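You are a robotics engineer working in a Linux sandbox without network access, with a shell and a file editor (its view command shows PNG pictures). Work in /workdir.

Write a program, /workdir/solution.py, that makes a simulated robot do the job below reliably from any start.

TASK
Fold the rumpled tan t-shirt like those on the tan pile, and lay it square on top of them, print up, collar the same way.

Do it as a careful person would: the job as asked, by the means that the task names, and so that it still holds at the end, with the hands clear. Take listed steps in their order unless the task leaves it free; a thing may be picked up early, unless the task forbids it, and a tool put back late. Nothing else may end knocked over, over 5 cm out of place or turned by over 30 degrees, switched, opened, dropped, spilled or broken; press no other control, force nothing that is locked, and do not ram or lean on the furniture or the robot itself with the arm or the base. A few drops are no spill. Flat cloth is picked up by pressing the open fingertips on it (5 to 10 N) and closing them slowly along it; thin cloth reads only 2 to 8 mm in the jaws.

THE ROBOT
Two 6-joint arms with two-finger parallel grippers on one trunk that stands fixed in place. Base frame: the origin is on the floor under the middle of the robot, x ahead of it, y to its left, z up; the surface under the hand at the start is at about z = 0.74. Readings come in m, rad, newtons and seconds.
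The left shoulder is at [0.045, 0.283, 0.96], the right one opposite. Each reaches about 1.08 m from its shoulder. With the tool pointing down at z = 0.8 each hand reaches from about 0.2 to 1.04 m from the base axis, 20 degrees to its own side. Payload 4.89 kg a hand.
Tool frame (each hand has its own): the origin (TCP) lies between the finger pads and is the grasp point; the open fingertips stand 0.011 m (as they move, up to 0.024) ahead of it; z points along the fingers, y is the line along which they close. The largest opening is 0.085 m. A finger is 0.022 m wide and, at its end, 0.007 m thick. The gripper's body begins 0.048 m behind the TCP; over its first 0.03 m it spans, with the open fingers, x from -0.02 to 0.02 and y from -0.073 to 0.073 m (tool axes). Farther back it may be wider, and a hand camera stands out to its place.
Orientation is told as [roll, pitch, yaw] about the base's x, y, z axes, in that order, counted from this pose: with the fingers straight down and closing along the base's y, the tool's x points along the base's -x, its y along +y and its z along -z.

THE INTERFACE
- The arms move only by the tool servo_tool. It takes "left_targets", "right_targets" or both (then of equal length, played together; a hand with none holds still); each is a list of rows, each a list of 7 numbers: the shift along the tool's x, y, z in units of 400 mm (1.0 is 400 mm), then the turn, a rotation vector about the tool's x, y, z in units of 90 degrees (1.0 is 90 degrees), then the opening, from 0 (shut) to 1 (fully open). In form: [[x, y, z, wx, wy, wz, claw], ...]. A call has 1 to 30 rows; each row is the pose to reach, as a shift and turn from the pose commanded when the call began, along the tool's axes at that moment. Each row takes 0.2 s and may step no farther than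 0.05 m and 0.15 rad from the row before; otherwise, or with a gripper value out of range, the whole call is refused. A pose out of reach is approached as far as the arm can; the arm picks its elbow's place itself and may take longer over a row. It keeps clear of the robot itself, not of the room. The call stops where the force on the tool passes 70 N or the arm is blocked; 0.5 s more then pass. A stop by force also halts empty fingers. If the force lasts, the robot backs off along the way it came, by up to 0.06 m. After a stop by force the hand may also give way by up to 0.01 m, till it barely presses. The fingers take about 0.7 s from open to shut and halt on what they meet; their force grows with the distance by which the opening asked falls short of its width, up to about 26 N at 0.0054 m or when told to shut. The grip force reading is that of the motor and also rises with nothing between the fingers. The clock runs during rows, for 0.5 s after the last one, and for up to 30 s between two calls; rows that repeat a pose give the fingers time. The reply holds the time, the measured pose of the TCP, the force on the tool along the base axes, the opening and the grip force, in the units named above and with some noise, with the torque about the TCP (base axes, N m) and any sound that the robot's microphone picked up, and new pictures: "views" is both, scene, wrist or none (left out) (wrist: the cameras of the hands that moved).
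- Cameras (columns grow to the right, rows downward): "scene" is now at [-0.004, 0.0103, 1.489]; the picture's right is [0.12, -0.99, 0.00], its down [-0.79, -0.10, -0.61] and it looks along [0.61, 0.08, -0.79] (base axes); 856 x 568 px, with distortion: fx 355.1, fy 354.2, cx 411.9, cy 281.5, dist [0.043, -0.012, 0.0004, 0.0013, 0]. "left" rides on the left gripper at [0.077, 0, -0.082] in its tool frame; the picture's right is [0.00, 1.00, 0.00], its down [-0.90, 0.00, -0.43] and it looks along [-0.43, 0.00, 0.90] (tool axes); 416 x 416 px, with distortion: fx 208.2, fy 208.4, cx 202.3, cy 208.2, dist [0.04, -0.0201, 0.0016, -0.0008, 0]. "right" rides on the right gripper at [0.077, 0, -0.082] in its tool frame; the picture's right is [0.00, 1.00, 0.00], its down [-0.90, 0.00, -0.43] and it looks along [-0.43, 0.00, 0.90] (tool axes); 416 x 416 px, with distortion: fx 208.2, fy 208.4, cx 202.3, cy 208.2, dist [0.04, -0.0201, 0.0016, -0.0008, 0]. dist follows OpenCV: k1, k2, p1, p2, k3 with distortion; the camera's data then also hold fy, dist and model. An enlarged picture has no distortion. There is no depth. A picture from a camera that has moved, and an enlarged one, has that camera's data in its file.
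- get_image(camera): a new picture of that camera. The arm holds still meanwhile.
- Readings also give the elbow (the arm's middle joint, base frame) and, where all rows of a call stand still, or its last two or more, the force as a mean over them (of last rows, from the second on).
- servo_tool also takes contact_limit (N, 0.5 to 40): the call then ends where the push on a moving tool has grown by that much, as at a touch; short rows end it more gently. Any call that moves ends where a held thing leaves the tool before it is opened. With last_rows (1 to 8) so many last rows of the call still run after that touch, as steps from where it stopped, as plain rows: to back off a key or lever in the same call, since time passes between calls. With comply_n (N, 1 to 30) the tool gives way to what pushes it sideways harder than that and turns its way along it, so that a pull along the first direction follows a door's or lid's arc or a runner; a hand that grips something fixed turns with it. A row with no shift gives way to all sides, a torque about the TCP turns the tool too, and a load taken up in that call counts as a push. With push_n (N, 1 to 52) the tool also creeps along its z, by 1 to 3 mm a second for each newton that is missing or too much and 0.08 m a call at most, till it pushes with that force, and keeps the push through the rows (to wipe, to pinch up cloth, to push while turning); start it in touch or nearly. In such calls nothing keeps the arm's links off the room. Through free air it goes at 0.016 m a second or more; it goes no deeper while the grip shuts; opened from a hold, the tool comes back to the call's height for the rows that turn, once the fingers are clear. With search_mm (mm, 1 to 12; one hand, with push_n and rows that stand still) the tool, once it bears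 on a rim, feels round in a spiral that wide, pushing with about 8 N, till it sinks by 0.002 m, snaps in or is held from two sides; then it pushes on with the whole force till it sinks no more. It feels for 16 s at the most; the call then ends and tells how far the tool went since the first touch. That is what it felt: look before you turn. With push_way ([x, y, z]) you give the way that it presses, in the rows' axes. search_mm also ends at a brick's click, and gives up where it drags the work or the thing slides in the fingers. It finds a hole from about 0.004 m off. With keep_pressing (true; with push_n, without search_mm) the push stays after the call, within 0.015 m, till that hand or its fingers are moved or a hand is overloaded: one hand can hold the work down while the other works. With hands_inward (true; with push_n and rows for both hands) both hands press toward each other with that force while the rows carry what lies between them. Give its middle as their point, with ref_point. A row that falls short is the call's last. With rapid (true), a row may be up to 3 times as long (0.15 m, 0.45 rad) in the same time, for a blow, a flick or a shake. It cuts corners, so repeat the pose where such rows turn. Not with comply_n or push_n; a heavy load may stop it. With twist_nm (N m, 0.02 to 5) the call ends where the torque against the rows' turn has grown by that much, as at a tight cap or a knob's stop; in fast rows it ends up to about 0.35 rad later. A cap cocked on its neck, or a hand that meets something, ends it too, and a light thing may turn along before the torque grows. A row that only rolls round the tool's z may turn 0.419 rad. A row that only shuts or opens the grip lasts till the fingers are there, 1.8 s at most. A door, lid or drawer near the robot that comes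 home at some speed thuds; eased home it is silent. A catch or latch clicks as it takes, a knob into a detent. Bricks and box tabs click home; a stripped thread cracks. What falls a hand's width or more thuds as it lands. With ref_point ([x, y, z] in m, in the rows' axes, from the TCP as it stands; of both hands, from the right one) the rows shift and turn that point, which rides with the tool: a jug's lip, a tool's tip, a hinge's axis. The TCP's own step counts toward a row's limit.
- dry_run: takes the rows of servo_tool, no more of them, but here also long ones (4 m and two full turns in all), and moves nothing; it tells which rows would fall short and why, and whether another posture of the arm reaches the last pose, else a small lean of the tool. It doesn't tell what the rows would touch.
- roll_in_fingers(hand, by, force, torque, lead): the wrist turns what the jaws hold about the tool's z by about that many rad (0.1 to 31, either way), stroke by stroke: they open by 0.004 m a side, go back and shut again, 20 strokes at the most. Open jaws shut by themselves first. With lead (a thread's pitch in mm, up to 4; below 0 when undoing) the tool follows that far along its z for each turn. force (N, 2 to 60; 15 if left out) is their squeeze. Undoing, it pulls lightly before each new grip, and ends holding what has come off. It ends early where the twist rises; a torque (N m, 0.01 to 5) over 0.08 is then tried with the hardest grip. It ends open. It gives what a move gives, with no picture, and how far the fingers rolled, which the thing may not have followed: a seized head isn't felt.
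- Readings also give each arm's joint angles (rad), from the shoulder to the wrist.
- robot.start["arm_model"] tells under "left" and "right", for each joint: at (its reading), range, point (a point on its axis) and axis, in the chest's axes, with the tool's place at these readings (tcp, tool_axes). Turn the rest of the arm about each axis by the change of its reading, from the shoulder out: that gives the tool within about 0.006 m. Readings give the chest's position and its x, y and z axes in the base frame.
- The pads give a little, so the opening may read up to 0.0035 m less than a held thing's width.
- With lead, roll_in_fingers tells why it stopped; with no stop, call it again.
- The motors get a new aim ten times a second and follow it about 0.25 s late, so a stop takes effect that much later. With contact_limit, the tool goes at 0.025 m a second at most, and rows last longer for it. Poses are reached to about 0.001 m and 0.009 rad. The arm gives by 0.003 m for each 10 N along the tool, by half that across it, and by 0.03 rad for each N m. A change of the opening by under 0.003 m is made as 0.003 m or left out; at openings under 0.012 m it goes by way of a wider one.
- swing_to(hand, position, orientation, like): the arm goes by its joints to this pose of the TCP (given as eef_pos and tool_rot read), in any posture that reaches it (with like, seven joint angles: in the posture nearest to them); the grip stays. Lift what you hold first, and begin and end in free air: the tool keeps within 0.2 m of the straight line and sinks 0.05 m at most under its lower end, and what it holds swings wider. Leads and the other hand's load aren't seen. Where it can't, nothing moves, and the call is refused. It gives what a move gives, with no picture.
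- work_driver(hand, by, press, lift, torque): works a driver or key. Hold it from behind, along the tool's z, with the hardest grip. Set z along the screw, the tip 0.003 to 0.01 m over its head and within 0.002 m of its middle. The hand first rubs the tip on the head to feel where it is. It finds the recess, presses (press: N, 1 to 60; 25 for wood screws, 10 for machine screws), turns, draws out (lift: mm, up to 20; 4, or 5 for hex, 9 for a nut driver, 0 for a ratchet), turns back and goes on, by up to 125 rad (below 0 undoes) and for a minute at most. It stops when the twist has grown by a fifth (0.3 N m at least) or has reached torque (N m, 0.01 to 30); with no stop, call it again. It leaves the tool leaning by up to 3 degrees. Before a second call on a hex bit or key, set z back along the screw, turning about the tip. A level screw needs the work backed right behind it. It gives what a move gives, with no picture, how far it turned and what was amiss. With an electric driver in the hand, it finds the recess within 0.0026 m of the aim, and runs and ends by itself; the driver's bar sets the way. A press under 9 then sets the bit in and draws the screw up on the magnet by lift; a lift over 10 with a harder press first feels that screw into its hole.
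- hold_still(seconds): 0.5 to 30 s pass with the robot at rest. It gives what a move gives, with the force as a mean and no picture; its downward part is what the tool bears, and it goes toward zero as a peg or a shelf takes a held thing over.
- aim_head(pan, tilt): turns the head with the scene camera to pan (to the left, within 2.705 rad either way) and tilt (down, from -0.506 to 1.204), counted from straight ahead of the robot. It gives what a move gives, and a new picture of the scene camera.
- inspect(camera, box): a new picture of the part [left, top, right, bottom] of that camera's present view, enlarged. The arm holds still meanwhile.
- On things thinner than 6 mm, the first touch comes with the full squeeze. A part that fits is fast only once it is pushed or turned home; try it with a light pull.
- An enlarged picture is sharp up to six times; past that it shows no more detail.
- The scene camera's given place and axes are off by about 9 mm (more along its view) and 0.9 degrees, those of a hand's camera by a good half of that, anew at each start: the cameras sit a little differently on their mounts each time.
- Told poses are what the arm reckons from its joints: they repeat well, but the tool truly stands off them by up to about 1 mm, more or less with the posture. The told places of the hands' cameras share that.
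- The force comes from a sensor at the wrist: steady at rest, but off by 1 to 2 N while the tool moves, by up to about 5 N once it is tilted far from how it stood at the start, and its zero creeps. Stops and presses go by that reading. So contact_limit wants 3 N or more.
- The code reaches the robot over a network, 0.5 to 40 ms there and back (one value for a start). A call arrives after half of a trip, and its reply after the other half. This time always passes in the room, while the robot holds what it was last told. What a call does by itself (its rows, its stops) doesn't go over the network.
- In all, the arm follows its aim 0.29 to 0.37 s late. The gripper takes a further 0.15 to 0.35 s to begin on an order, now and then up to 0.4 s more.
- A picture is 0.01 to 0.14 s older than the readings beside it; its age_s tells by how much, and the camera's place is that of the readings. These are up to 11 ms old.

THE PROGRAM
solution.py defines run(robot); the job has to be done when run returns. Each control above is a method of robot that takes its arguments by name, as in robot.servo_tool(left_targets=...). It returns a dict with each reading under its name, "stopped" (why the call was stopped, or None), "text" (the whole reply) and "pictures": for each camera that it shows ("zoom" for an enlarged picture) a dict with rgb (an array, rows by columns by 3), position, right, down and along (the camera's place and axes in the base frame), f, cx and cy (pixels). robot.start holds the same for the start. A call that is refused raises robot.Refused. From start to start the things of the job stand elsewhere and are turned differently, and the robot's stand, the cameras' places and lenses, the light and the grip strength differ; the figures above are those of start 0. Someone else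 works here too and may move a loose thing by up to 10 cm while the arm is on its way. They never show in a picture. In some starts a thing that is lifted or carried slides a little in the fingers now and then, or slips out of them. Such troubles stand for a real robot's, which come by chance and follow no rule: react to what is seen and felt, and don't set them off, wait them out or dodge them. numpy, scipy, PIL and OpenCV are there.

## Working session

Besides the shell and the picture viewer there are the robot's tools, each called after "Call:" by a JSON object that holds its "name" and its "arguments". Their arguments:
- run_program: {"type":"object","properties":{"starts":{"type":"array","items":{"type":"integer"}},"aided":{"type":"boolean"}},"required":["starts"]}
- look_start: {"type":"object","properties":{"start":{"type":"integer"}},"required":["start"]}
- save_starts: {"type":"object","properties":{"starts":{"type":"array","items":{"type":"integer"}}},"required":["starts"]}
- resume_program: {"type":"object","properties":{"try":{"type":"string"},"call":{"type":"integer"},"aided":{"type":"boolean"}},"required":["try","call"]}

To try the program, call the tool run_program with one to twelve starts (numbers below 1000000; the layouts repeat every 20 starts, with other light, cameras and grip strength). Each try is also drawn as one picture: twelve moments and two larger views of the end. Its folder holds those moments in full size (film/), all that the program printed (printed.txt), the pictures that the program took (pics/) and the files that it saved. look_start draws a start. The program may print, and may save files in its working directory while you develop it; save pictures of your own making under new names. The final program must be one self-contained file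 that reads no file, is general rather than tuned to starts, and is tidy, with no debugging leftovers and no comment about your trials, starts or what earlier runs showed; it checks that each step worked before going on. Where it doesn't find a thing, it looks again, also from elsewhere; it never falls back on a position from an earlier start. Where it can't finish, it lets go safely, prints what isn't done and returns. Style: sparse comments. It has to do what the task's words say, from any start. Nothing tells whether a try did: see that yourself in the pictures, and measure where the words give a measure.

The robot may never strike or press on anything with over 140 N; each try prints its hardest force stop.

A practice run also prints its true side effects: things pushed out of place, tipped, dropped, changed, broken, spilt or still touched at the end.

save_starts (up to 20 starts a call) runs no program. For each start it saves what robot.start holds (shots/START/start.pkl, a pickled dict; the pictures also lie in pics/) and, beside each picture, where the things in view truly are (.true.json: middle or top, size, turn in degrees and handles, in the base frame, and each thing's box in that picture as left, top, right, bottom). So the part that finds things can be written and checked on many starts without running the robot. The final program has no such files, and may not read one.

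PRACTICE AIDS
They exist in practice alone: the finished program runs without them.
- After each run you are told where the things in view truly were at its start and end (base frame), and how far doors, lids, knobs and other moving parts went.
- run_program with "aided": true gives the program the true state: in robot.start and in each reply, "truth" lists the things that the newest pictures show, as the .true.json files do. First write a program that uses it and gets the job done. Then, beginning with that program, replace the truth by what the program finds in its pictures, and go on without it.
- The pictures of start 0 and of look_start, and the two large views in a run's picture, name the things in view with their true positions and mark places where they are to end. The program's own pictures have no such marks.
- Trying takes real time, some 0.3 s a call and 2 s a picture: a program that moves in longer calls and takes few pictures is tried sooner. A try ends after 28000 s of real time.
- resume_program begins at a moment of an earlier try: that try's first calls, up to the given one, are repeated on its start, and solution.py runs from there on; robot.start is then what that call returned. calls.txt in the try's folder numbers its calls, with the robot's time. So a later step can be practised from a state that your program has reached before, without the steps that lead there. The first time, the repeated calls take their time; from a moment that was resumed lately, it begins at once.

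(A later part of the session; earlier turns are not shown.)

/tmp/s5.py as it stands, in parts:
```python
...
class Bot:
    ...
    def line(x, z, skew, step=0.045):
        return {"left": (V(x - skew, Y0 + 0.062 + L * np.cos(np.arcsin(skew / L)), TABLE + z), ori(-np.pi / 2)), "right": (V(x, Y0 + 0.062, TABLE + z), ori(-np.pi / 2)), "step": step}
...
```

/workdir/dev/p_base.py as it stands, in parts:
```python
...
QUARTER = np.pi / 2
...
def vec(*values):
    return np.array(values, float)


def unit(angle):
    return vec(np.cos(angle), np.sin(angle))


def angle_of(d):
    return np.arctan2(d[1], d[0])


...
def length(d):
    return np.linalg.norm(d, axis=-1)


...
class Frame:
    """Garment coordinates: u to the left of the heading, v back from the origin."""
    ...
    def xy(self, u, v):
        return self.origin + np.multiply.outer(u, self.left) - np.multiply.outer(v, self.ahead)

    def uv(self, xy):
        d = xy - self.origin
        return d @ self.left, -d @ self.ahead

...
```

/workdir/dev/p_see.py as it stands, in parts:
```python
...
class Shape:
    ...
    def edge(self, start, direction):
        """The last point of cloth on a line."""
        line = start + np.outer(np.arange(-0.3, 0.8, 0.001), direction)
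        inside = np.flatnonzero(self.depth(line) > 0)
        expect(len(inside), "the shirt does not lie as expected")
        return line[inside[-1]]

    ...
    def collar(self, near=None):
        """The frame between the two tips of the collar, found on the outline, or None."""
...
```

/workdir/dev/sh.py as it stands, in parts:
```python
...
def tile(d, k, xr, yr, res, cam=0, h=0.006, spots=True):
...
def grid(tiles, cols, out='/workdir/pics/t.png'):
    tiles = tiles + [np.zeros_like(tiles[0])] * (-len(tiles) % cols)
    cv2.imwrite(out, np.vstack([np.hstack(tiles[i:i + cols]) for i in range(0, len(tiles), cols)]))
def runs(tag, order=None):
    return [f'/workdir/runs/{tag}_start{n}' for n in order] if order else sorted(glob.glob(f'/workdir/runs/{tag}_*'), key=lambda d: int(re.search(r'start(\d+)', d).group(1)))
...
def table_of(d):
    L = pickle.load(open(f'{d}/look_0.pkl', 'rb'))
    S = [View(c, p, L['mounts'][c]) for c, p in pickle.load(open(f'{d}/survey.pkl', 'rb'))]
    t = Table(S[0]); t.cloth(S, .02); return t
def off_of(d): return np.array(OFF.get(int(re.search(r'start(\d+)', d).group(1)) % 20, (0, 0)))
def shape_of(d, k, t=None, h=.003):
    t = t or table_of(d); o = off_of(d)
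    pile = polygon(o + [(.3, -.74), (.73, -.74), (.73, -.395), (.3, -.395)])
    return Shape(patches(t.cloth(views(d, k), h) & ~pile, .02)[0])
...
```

View /workdir/pics/t.png

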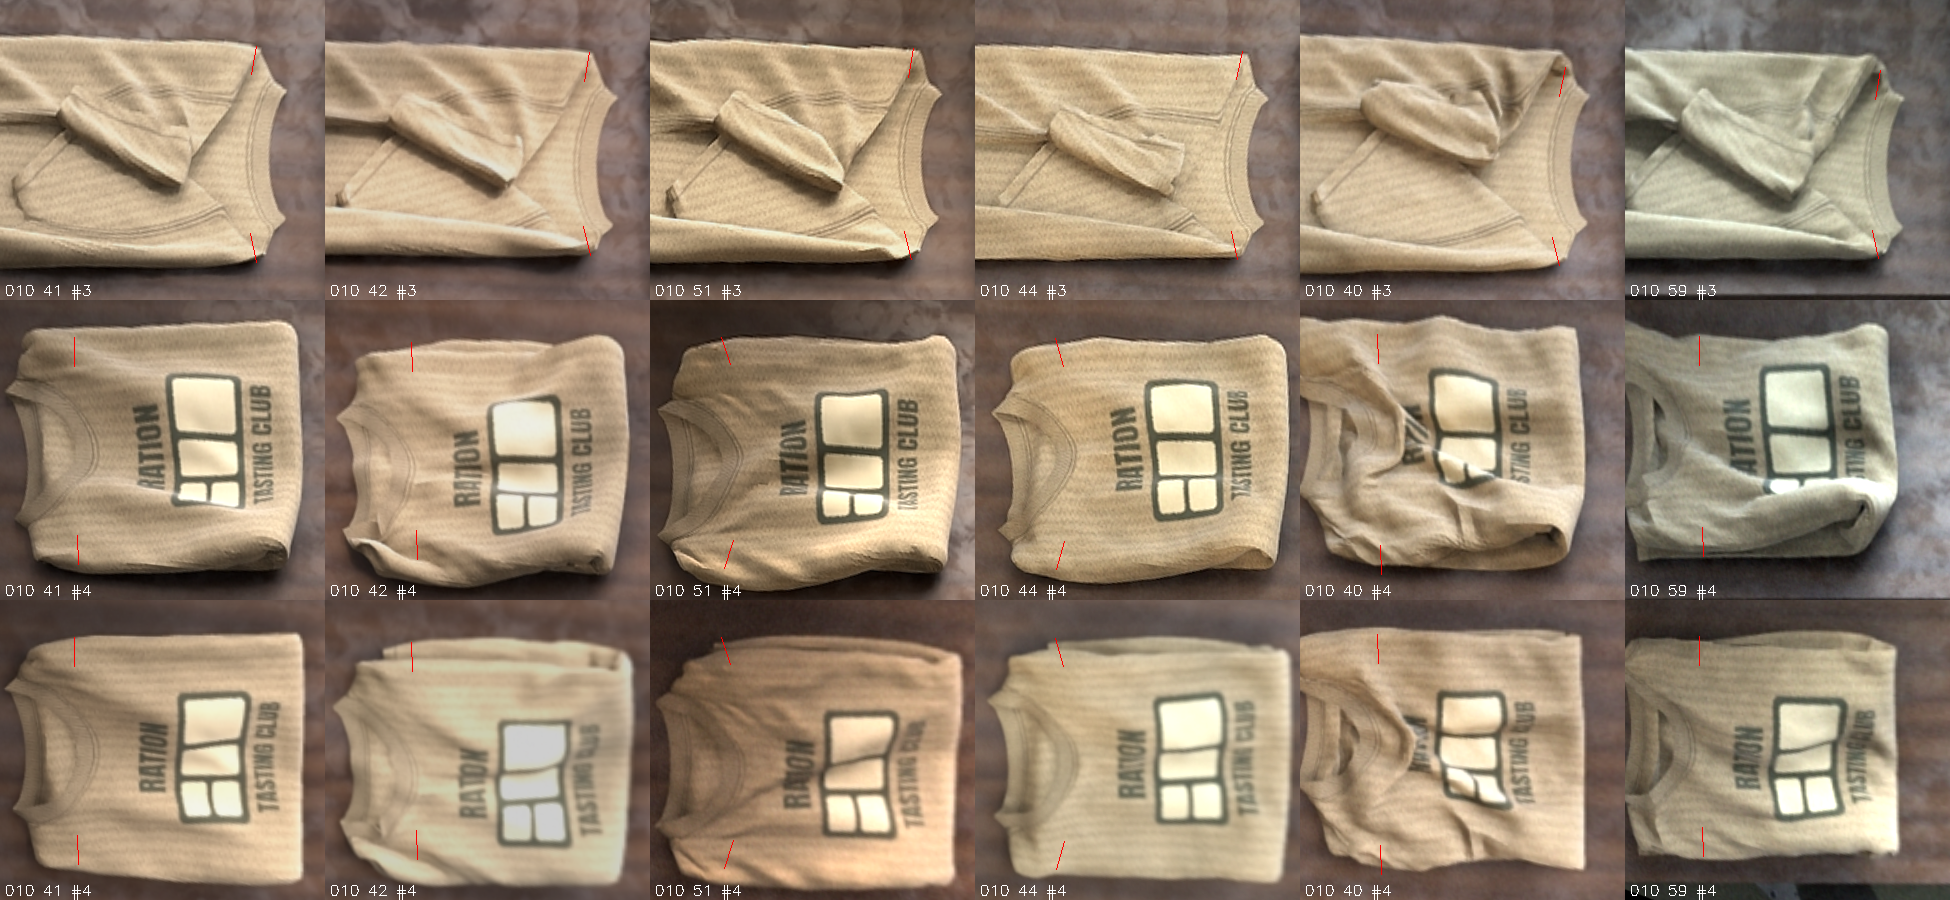

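```bash
cd /workdir; cat > /tmp/a.py <<'E'
exec(open('/workdir/dev/sh.py').read())
T=[]
for d in runs('010',[44,41,51]):
    fs=sorted(glob.glob(d+'/pics/*_scene.png'))[-2:]
    ws=sorted(glob.glob(d+'/pics/*_left.png'))[-2:-1]+sorted(glob.glob(d+'/pics/*_right.png'))[-5:-4]
    T.append(np.hstack([cv2.resize(cv2.imread(f)[150:520,380:800],(472,416)) for f in fs]+[cv2.imread(f) for f in ws]))
grid(T,1)
E
python /tmp/a.py; ls runs/010_start44/film; tail -22 runs/010_start44/log.txt | cut -c1-210
```

```text
00_0s.png
01_17s.png
02_33s.png
03_53s.png
04_66s.png
05_79s.png
06_93s.png
07_111s.png
08_125s.png
09_151s.png
10_167s.png
11_191s.png
SPOTS 4 [[0.3844, 0.2981, -0.3], [0.6275, 0.2991, 0.3]]
61 take/hover/travel t=147.9 real=1359 | l [0.382, 0.299, 0.833] F=[0.2, -0.5, -0.4] o=58.7 g=0.0 | r [0.631, 0.29, 0.829] F=[0.0, -0.2, 0.8] o=58.1 g=0.0 
DRIFT 0.006 0.87 0.87 (80, 80)
63 take/pinch/move t=149.6 real=1373 | l [0.382, 0.299, 0.771] F=[0.1, -0.8, 1.1] o=58.7 g=0.1 | r [0.631, 0.29, 0.773] F=[-0.2, 0.2, 1.7] o=58.1 g=0.0 
64 pinch/press/stay t=150.8 real=1393 | l [0.382, 0.299, 0.765] F=[-0.6, 0.0, 5.8] o=58.7 g=1.2 | r [0.63, 0.293, 0.766] F=[0.5, -0.5, 4.1] o=58.1 g=0.1 
65 pinch/press/stay t=152.0 real=1414 | l [0.382, 0.299, 0.764] F=[-2.0, 0.7, 10.1] o=59.6 g=2.6 | r [0.63, 0.294, 0.765] F=[1.8, -2.8, 9.0] o=58.7 g=1.7 
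66 take/take/pinch t=154.0 real=1448 | l [0.402, 0.293, 0.77] F=[-3.1, -0.6, 12.2] o=13.2 g=4.9 | r [0.61, 0.287, 0.771] F=[2.7, 1.0, 13.3] o=12.8 g=3.1 
67 pinch/grip/stay t=155.4 real=1473 | l [0.404, 0.292, 0.77] F=[1.2, -0.7, 11.3] o=7.3 g=21.7 | r [0.61, 0.286, 0.771] F=[0.0, 1.0, 10.7] o=6.4 g=27.6 
68 take_all_layers/carry/move t=157.8 real=1515 | l [0.405, 0.132, 0.966] F=[1.1, -0.6, 0.2] o=6.8 g=20.2 | r [0.611, 0.125, 0.966] F=[0.6, 0.7, -0.5] o=6.4 g=26.8 
NOTE lifted [np.float64(0.0), np.float64(0.0)] []
HELD (np.float64(0.0855775087900506), np.float64(0.08882217851659363)) (np.float64(-0.11162393289052984), np.float64(0.0896645878648862)) size 0.35300000000000065
DRIFT 0.032 0.16 0.16 (80, 80)
70 stack/carry/move t=163.9 real=1613 | l [0.336, -0.45, 1.108] F=[-1.2, -0.5, -0.3] o=6.8 g=19.4 | r [0.334, -0.666, 1.116] F=[-0.2, 1.4, -0.6] o=5.9 g=26.3 
71 stack/carry/move t=167.4 real=1690 | l [0.593, -0.446, 0.816] F=[-1.1, -0.6, 1.0] o=6.4 g=18.9 | r [0.599, -0.67, 0.816] F=[0.1, -0.5, 1.7] o=5.9 g=26.0 
72 let_go/grip/stay t=168.7 real=1712 | l [0.593, -0.446, 0.815] F=[-0.3, -0.5, 1.4] o=19.6 g=0.4 | r [0.599, -0.67, 0.816] F=[1.4, -0.4, 1.0] o=20.0 g=0.0 
73 stack/let_go/move t=170.9 real=1739 | l [0.59, -0.4, 0.901] F=[-0.2, -0.5, 1.4] o=19.6 g=0.0 | r [0.609, -0.713, 0.903] F=[0.7, -0.6, 0.3] o=20.0 g=0.1 
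74 check_pile/views_from/travel t=177.9 real=1749 | l [0.55, 0.25, 1.101] F=[-0.6, -0.2, 0.1] o=19.6 g=0.1 | r [0.552, -0.242, 1.101] F=[-0.3, 0.6, -1.2] o=20.0 g=0.2 
75 check_pile/views_from/travel t=180.3 real=1754 | l [0.575, 0.215, 1.158] F=[-0.4, -0.3, -0.3] o=19.6 g=0.1 | r [0.574, -0.201, 1.158] F=[0.1, 1.6, -0.2] o=20.0 g=0.2 
77 measure_pile/views_from/travel t=182.6 real=1758 | l [0.574, 0.215, 1.158] F=[0.7, -0.6, -0.7] o=19.6 g=0.1 | r [0.508, -0.533, 1.16] F=[0.2, 1.8, -1.1] o=20.0 g=0.1 
CHECK 0.060000000000000005 0.3054223656654358 0.3608302175998688 [-0.001  0.017 -0.007 -0.025] [-0.003  0.018  0.02   0.   ]
78 _run_code/check/travel t=188.6 real=1764 | l [0.574, 0.215, 1.158] F=[-0.4, -0.1, -0.7] o=19.6 g=0.0 | r [0.507, -0.283, 0.891] F=[-1.7, 3.5, -0.2] o=20.0 g=0.0 
79 _run_code/check/travel t=191.2 real=1768 | l [0.574, 0.215, 1.158] F=[0.5, -0.7, -0.1] o=19.6 g=0.1 | r [0.741, -0.456, 0.894] F=[-2.1, 3.1, -0.7] o=20.0 g=0.0 
```

View /workdir/pics/t.png

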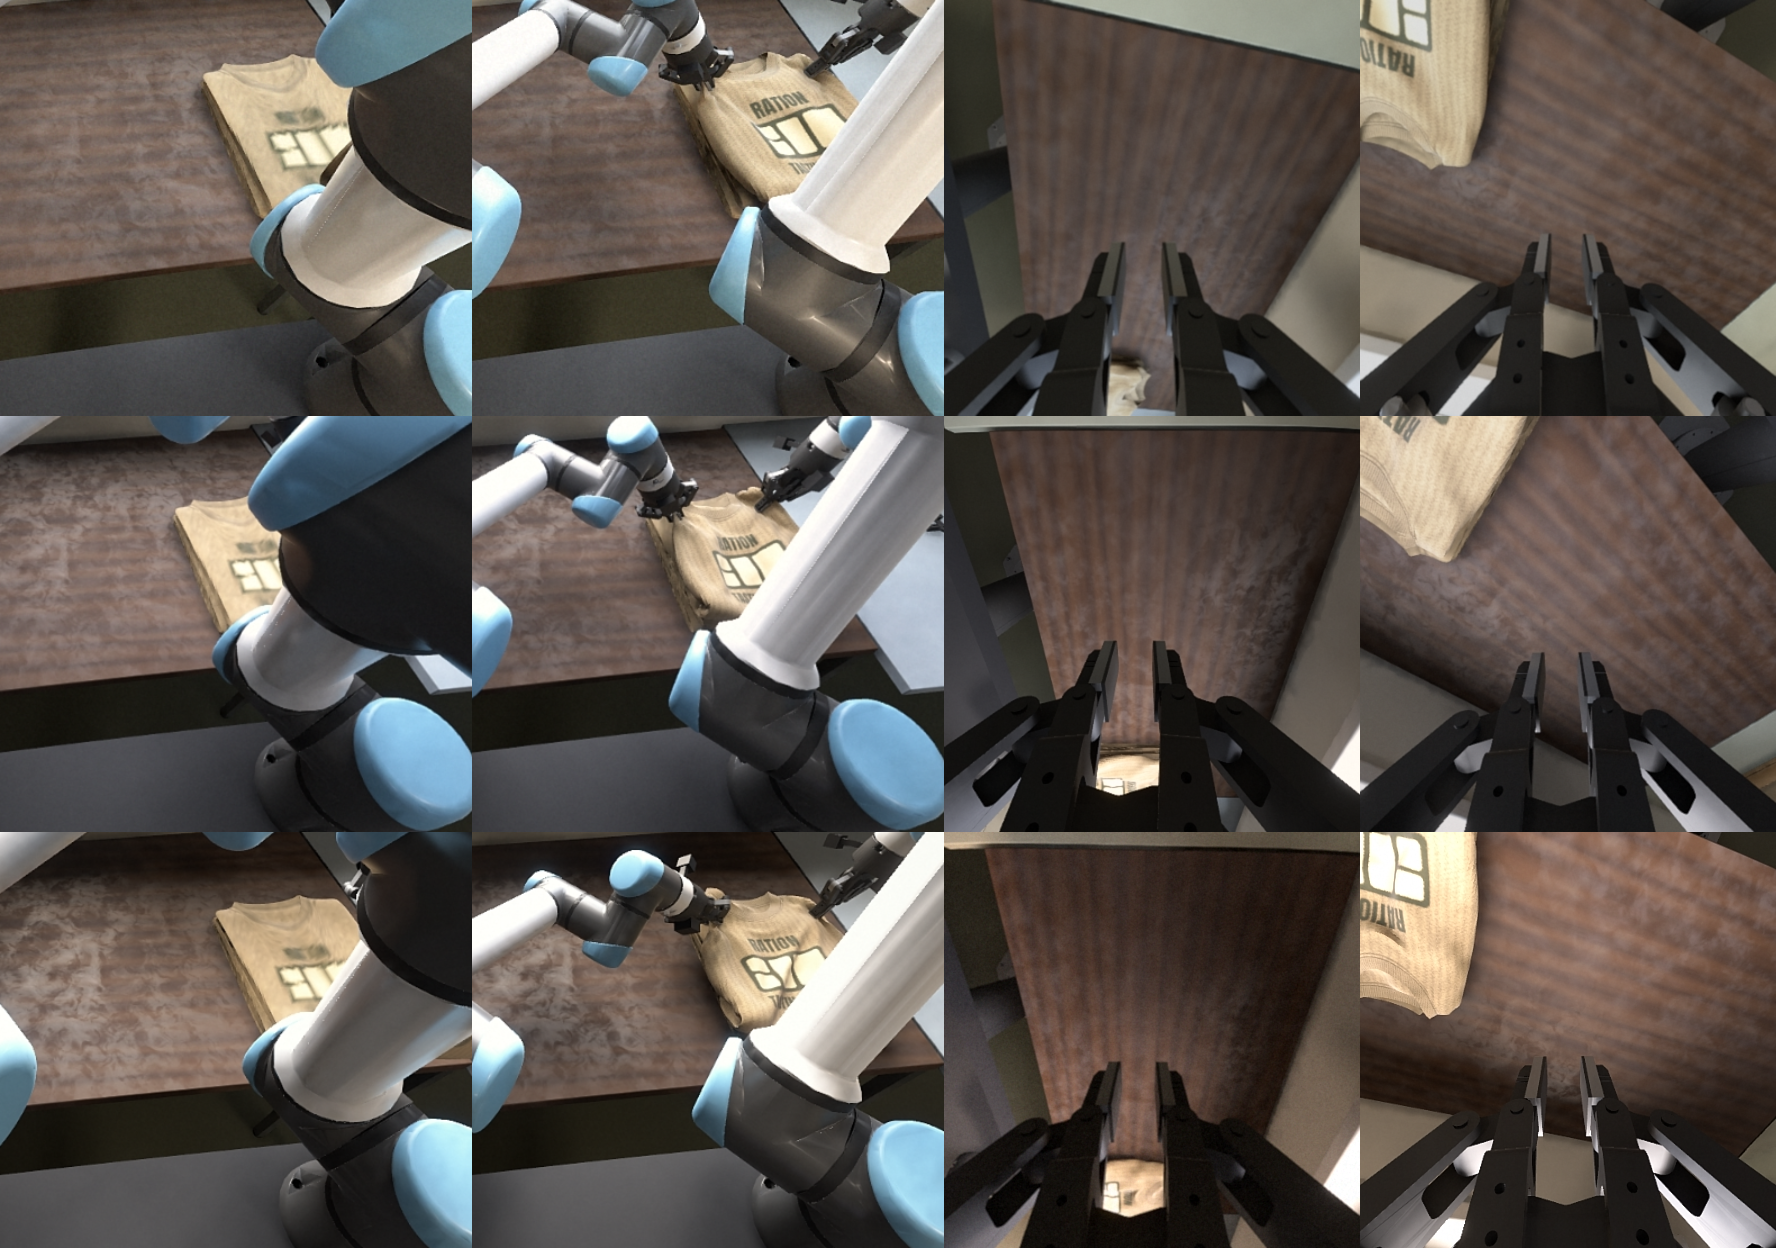

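```bash
cd /workdir; cat > /tmp/c.py <<'E'
exec(open('/workdir/dev/sh.py').read())
log=lambda *a:None
mm=lambda a:' '.join(f'{x*1000:4.0f}' for x in a)
T=[]
for d in runs('010',[40,41,42,43,44,48,59,51,46,50])+runs('008',[20,22,23,24,25,33,30,32]):
    t=table_of(d); o=off_of(d)
    s=shape_of(d,1,t); f=Frame(s.collar().origin,np.radians(-62))
    corner=s.corner(f.left-f.ahead); ring=s.outline[abs(length(s.outline-corner)-.098)<.002]
    point=ring[np.argmin(ring@(f.left+f.ahead))]; along=(corner-point)/.098; spot=point+.02*unit(angle_of(along)-QUARTER)
    im=tile(d,1,(.25,.65),(.1,.45),.0012,cam=1); px=lambda p:tuple(((vec(.65,.45)+o-p)/.0012)[::-1].round().astype(int).tolist())
    cv2.line(im,px(spot-.0175*along),px(spot+.0175*along),(255,0,0),2); T.append(im)
    if d[-2:]=='50': continue
    s=shape_of(d,3,t); f=Frame(s.collar(Frame(o+(.5,-.37),-QUARTER)).origin,-QUARTER); out=[]
    for side in (1,-1):
        inward=-np.cos(.2)*side*f.left-np.sin(.2)*f.ahead
        old=s.corner(side*f.left+.7*f.ahead)-.005*f.ahead+.0095*inward
        u=s.side(f,side,[.07])[0]; top=s.edge(f.xy(u-.02*side,.1),f.ahead)
        out+=[mm(f.uv(old)),mm([u,f.uv(top)[1]])]
    print(d[-2:],*out,sep=' | ')
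grid(T,6)
E
python /tmp/c.py
```

```text
40 |   90   29 |  118   18 | -113   37 | -133   23
41 |  112   38 |  124   20 | -114   39 | -131   22
42 |  112   34 |  126   19 |  -96   33 | -110   15
43 |  109   35 |  124   17 | -111   36 | -122   19
44 |  113   31 |  126   16 | -103   37 | -118   20
48 |  111   37 |  128   20 |  -91   31 | -105   11
59 |   94   31 |  120   20 |  -98   33 | -107   10
51 |  110   34 |  123   17 | -110   38 | -126   21
46 |   90   27 |  116   15 |  -99   34 | -116   18
20 |  112   34 |  126   19 | -124   43 | -143   27
22 |   92   33 |  116   19 | -120   39 | -135   24
23 |  121   33 |  132   19 | -125   47 | -141   30
24 |  126   50 |  139   30 | -127   41 | -142   23
25 |  109   34 |  131   16 | -128   46 | -146   30
33 |  123   47 |  140   28 | -116   40 | -137   26
30 |  112   37 |  126   19 | -127   45 | -147   29
32 |  109   34 |  123   18 | -123   41 | -142   25
```

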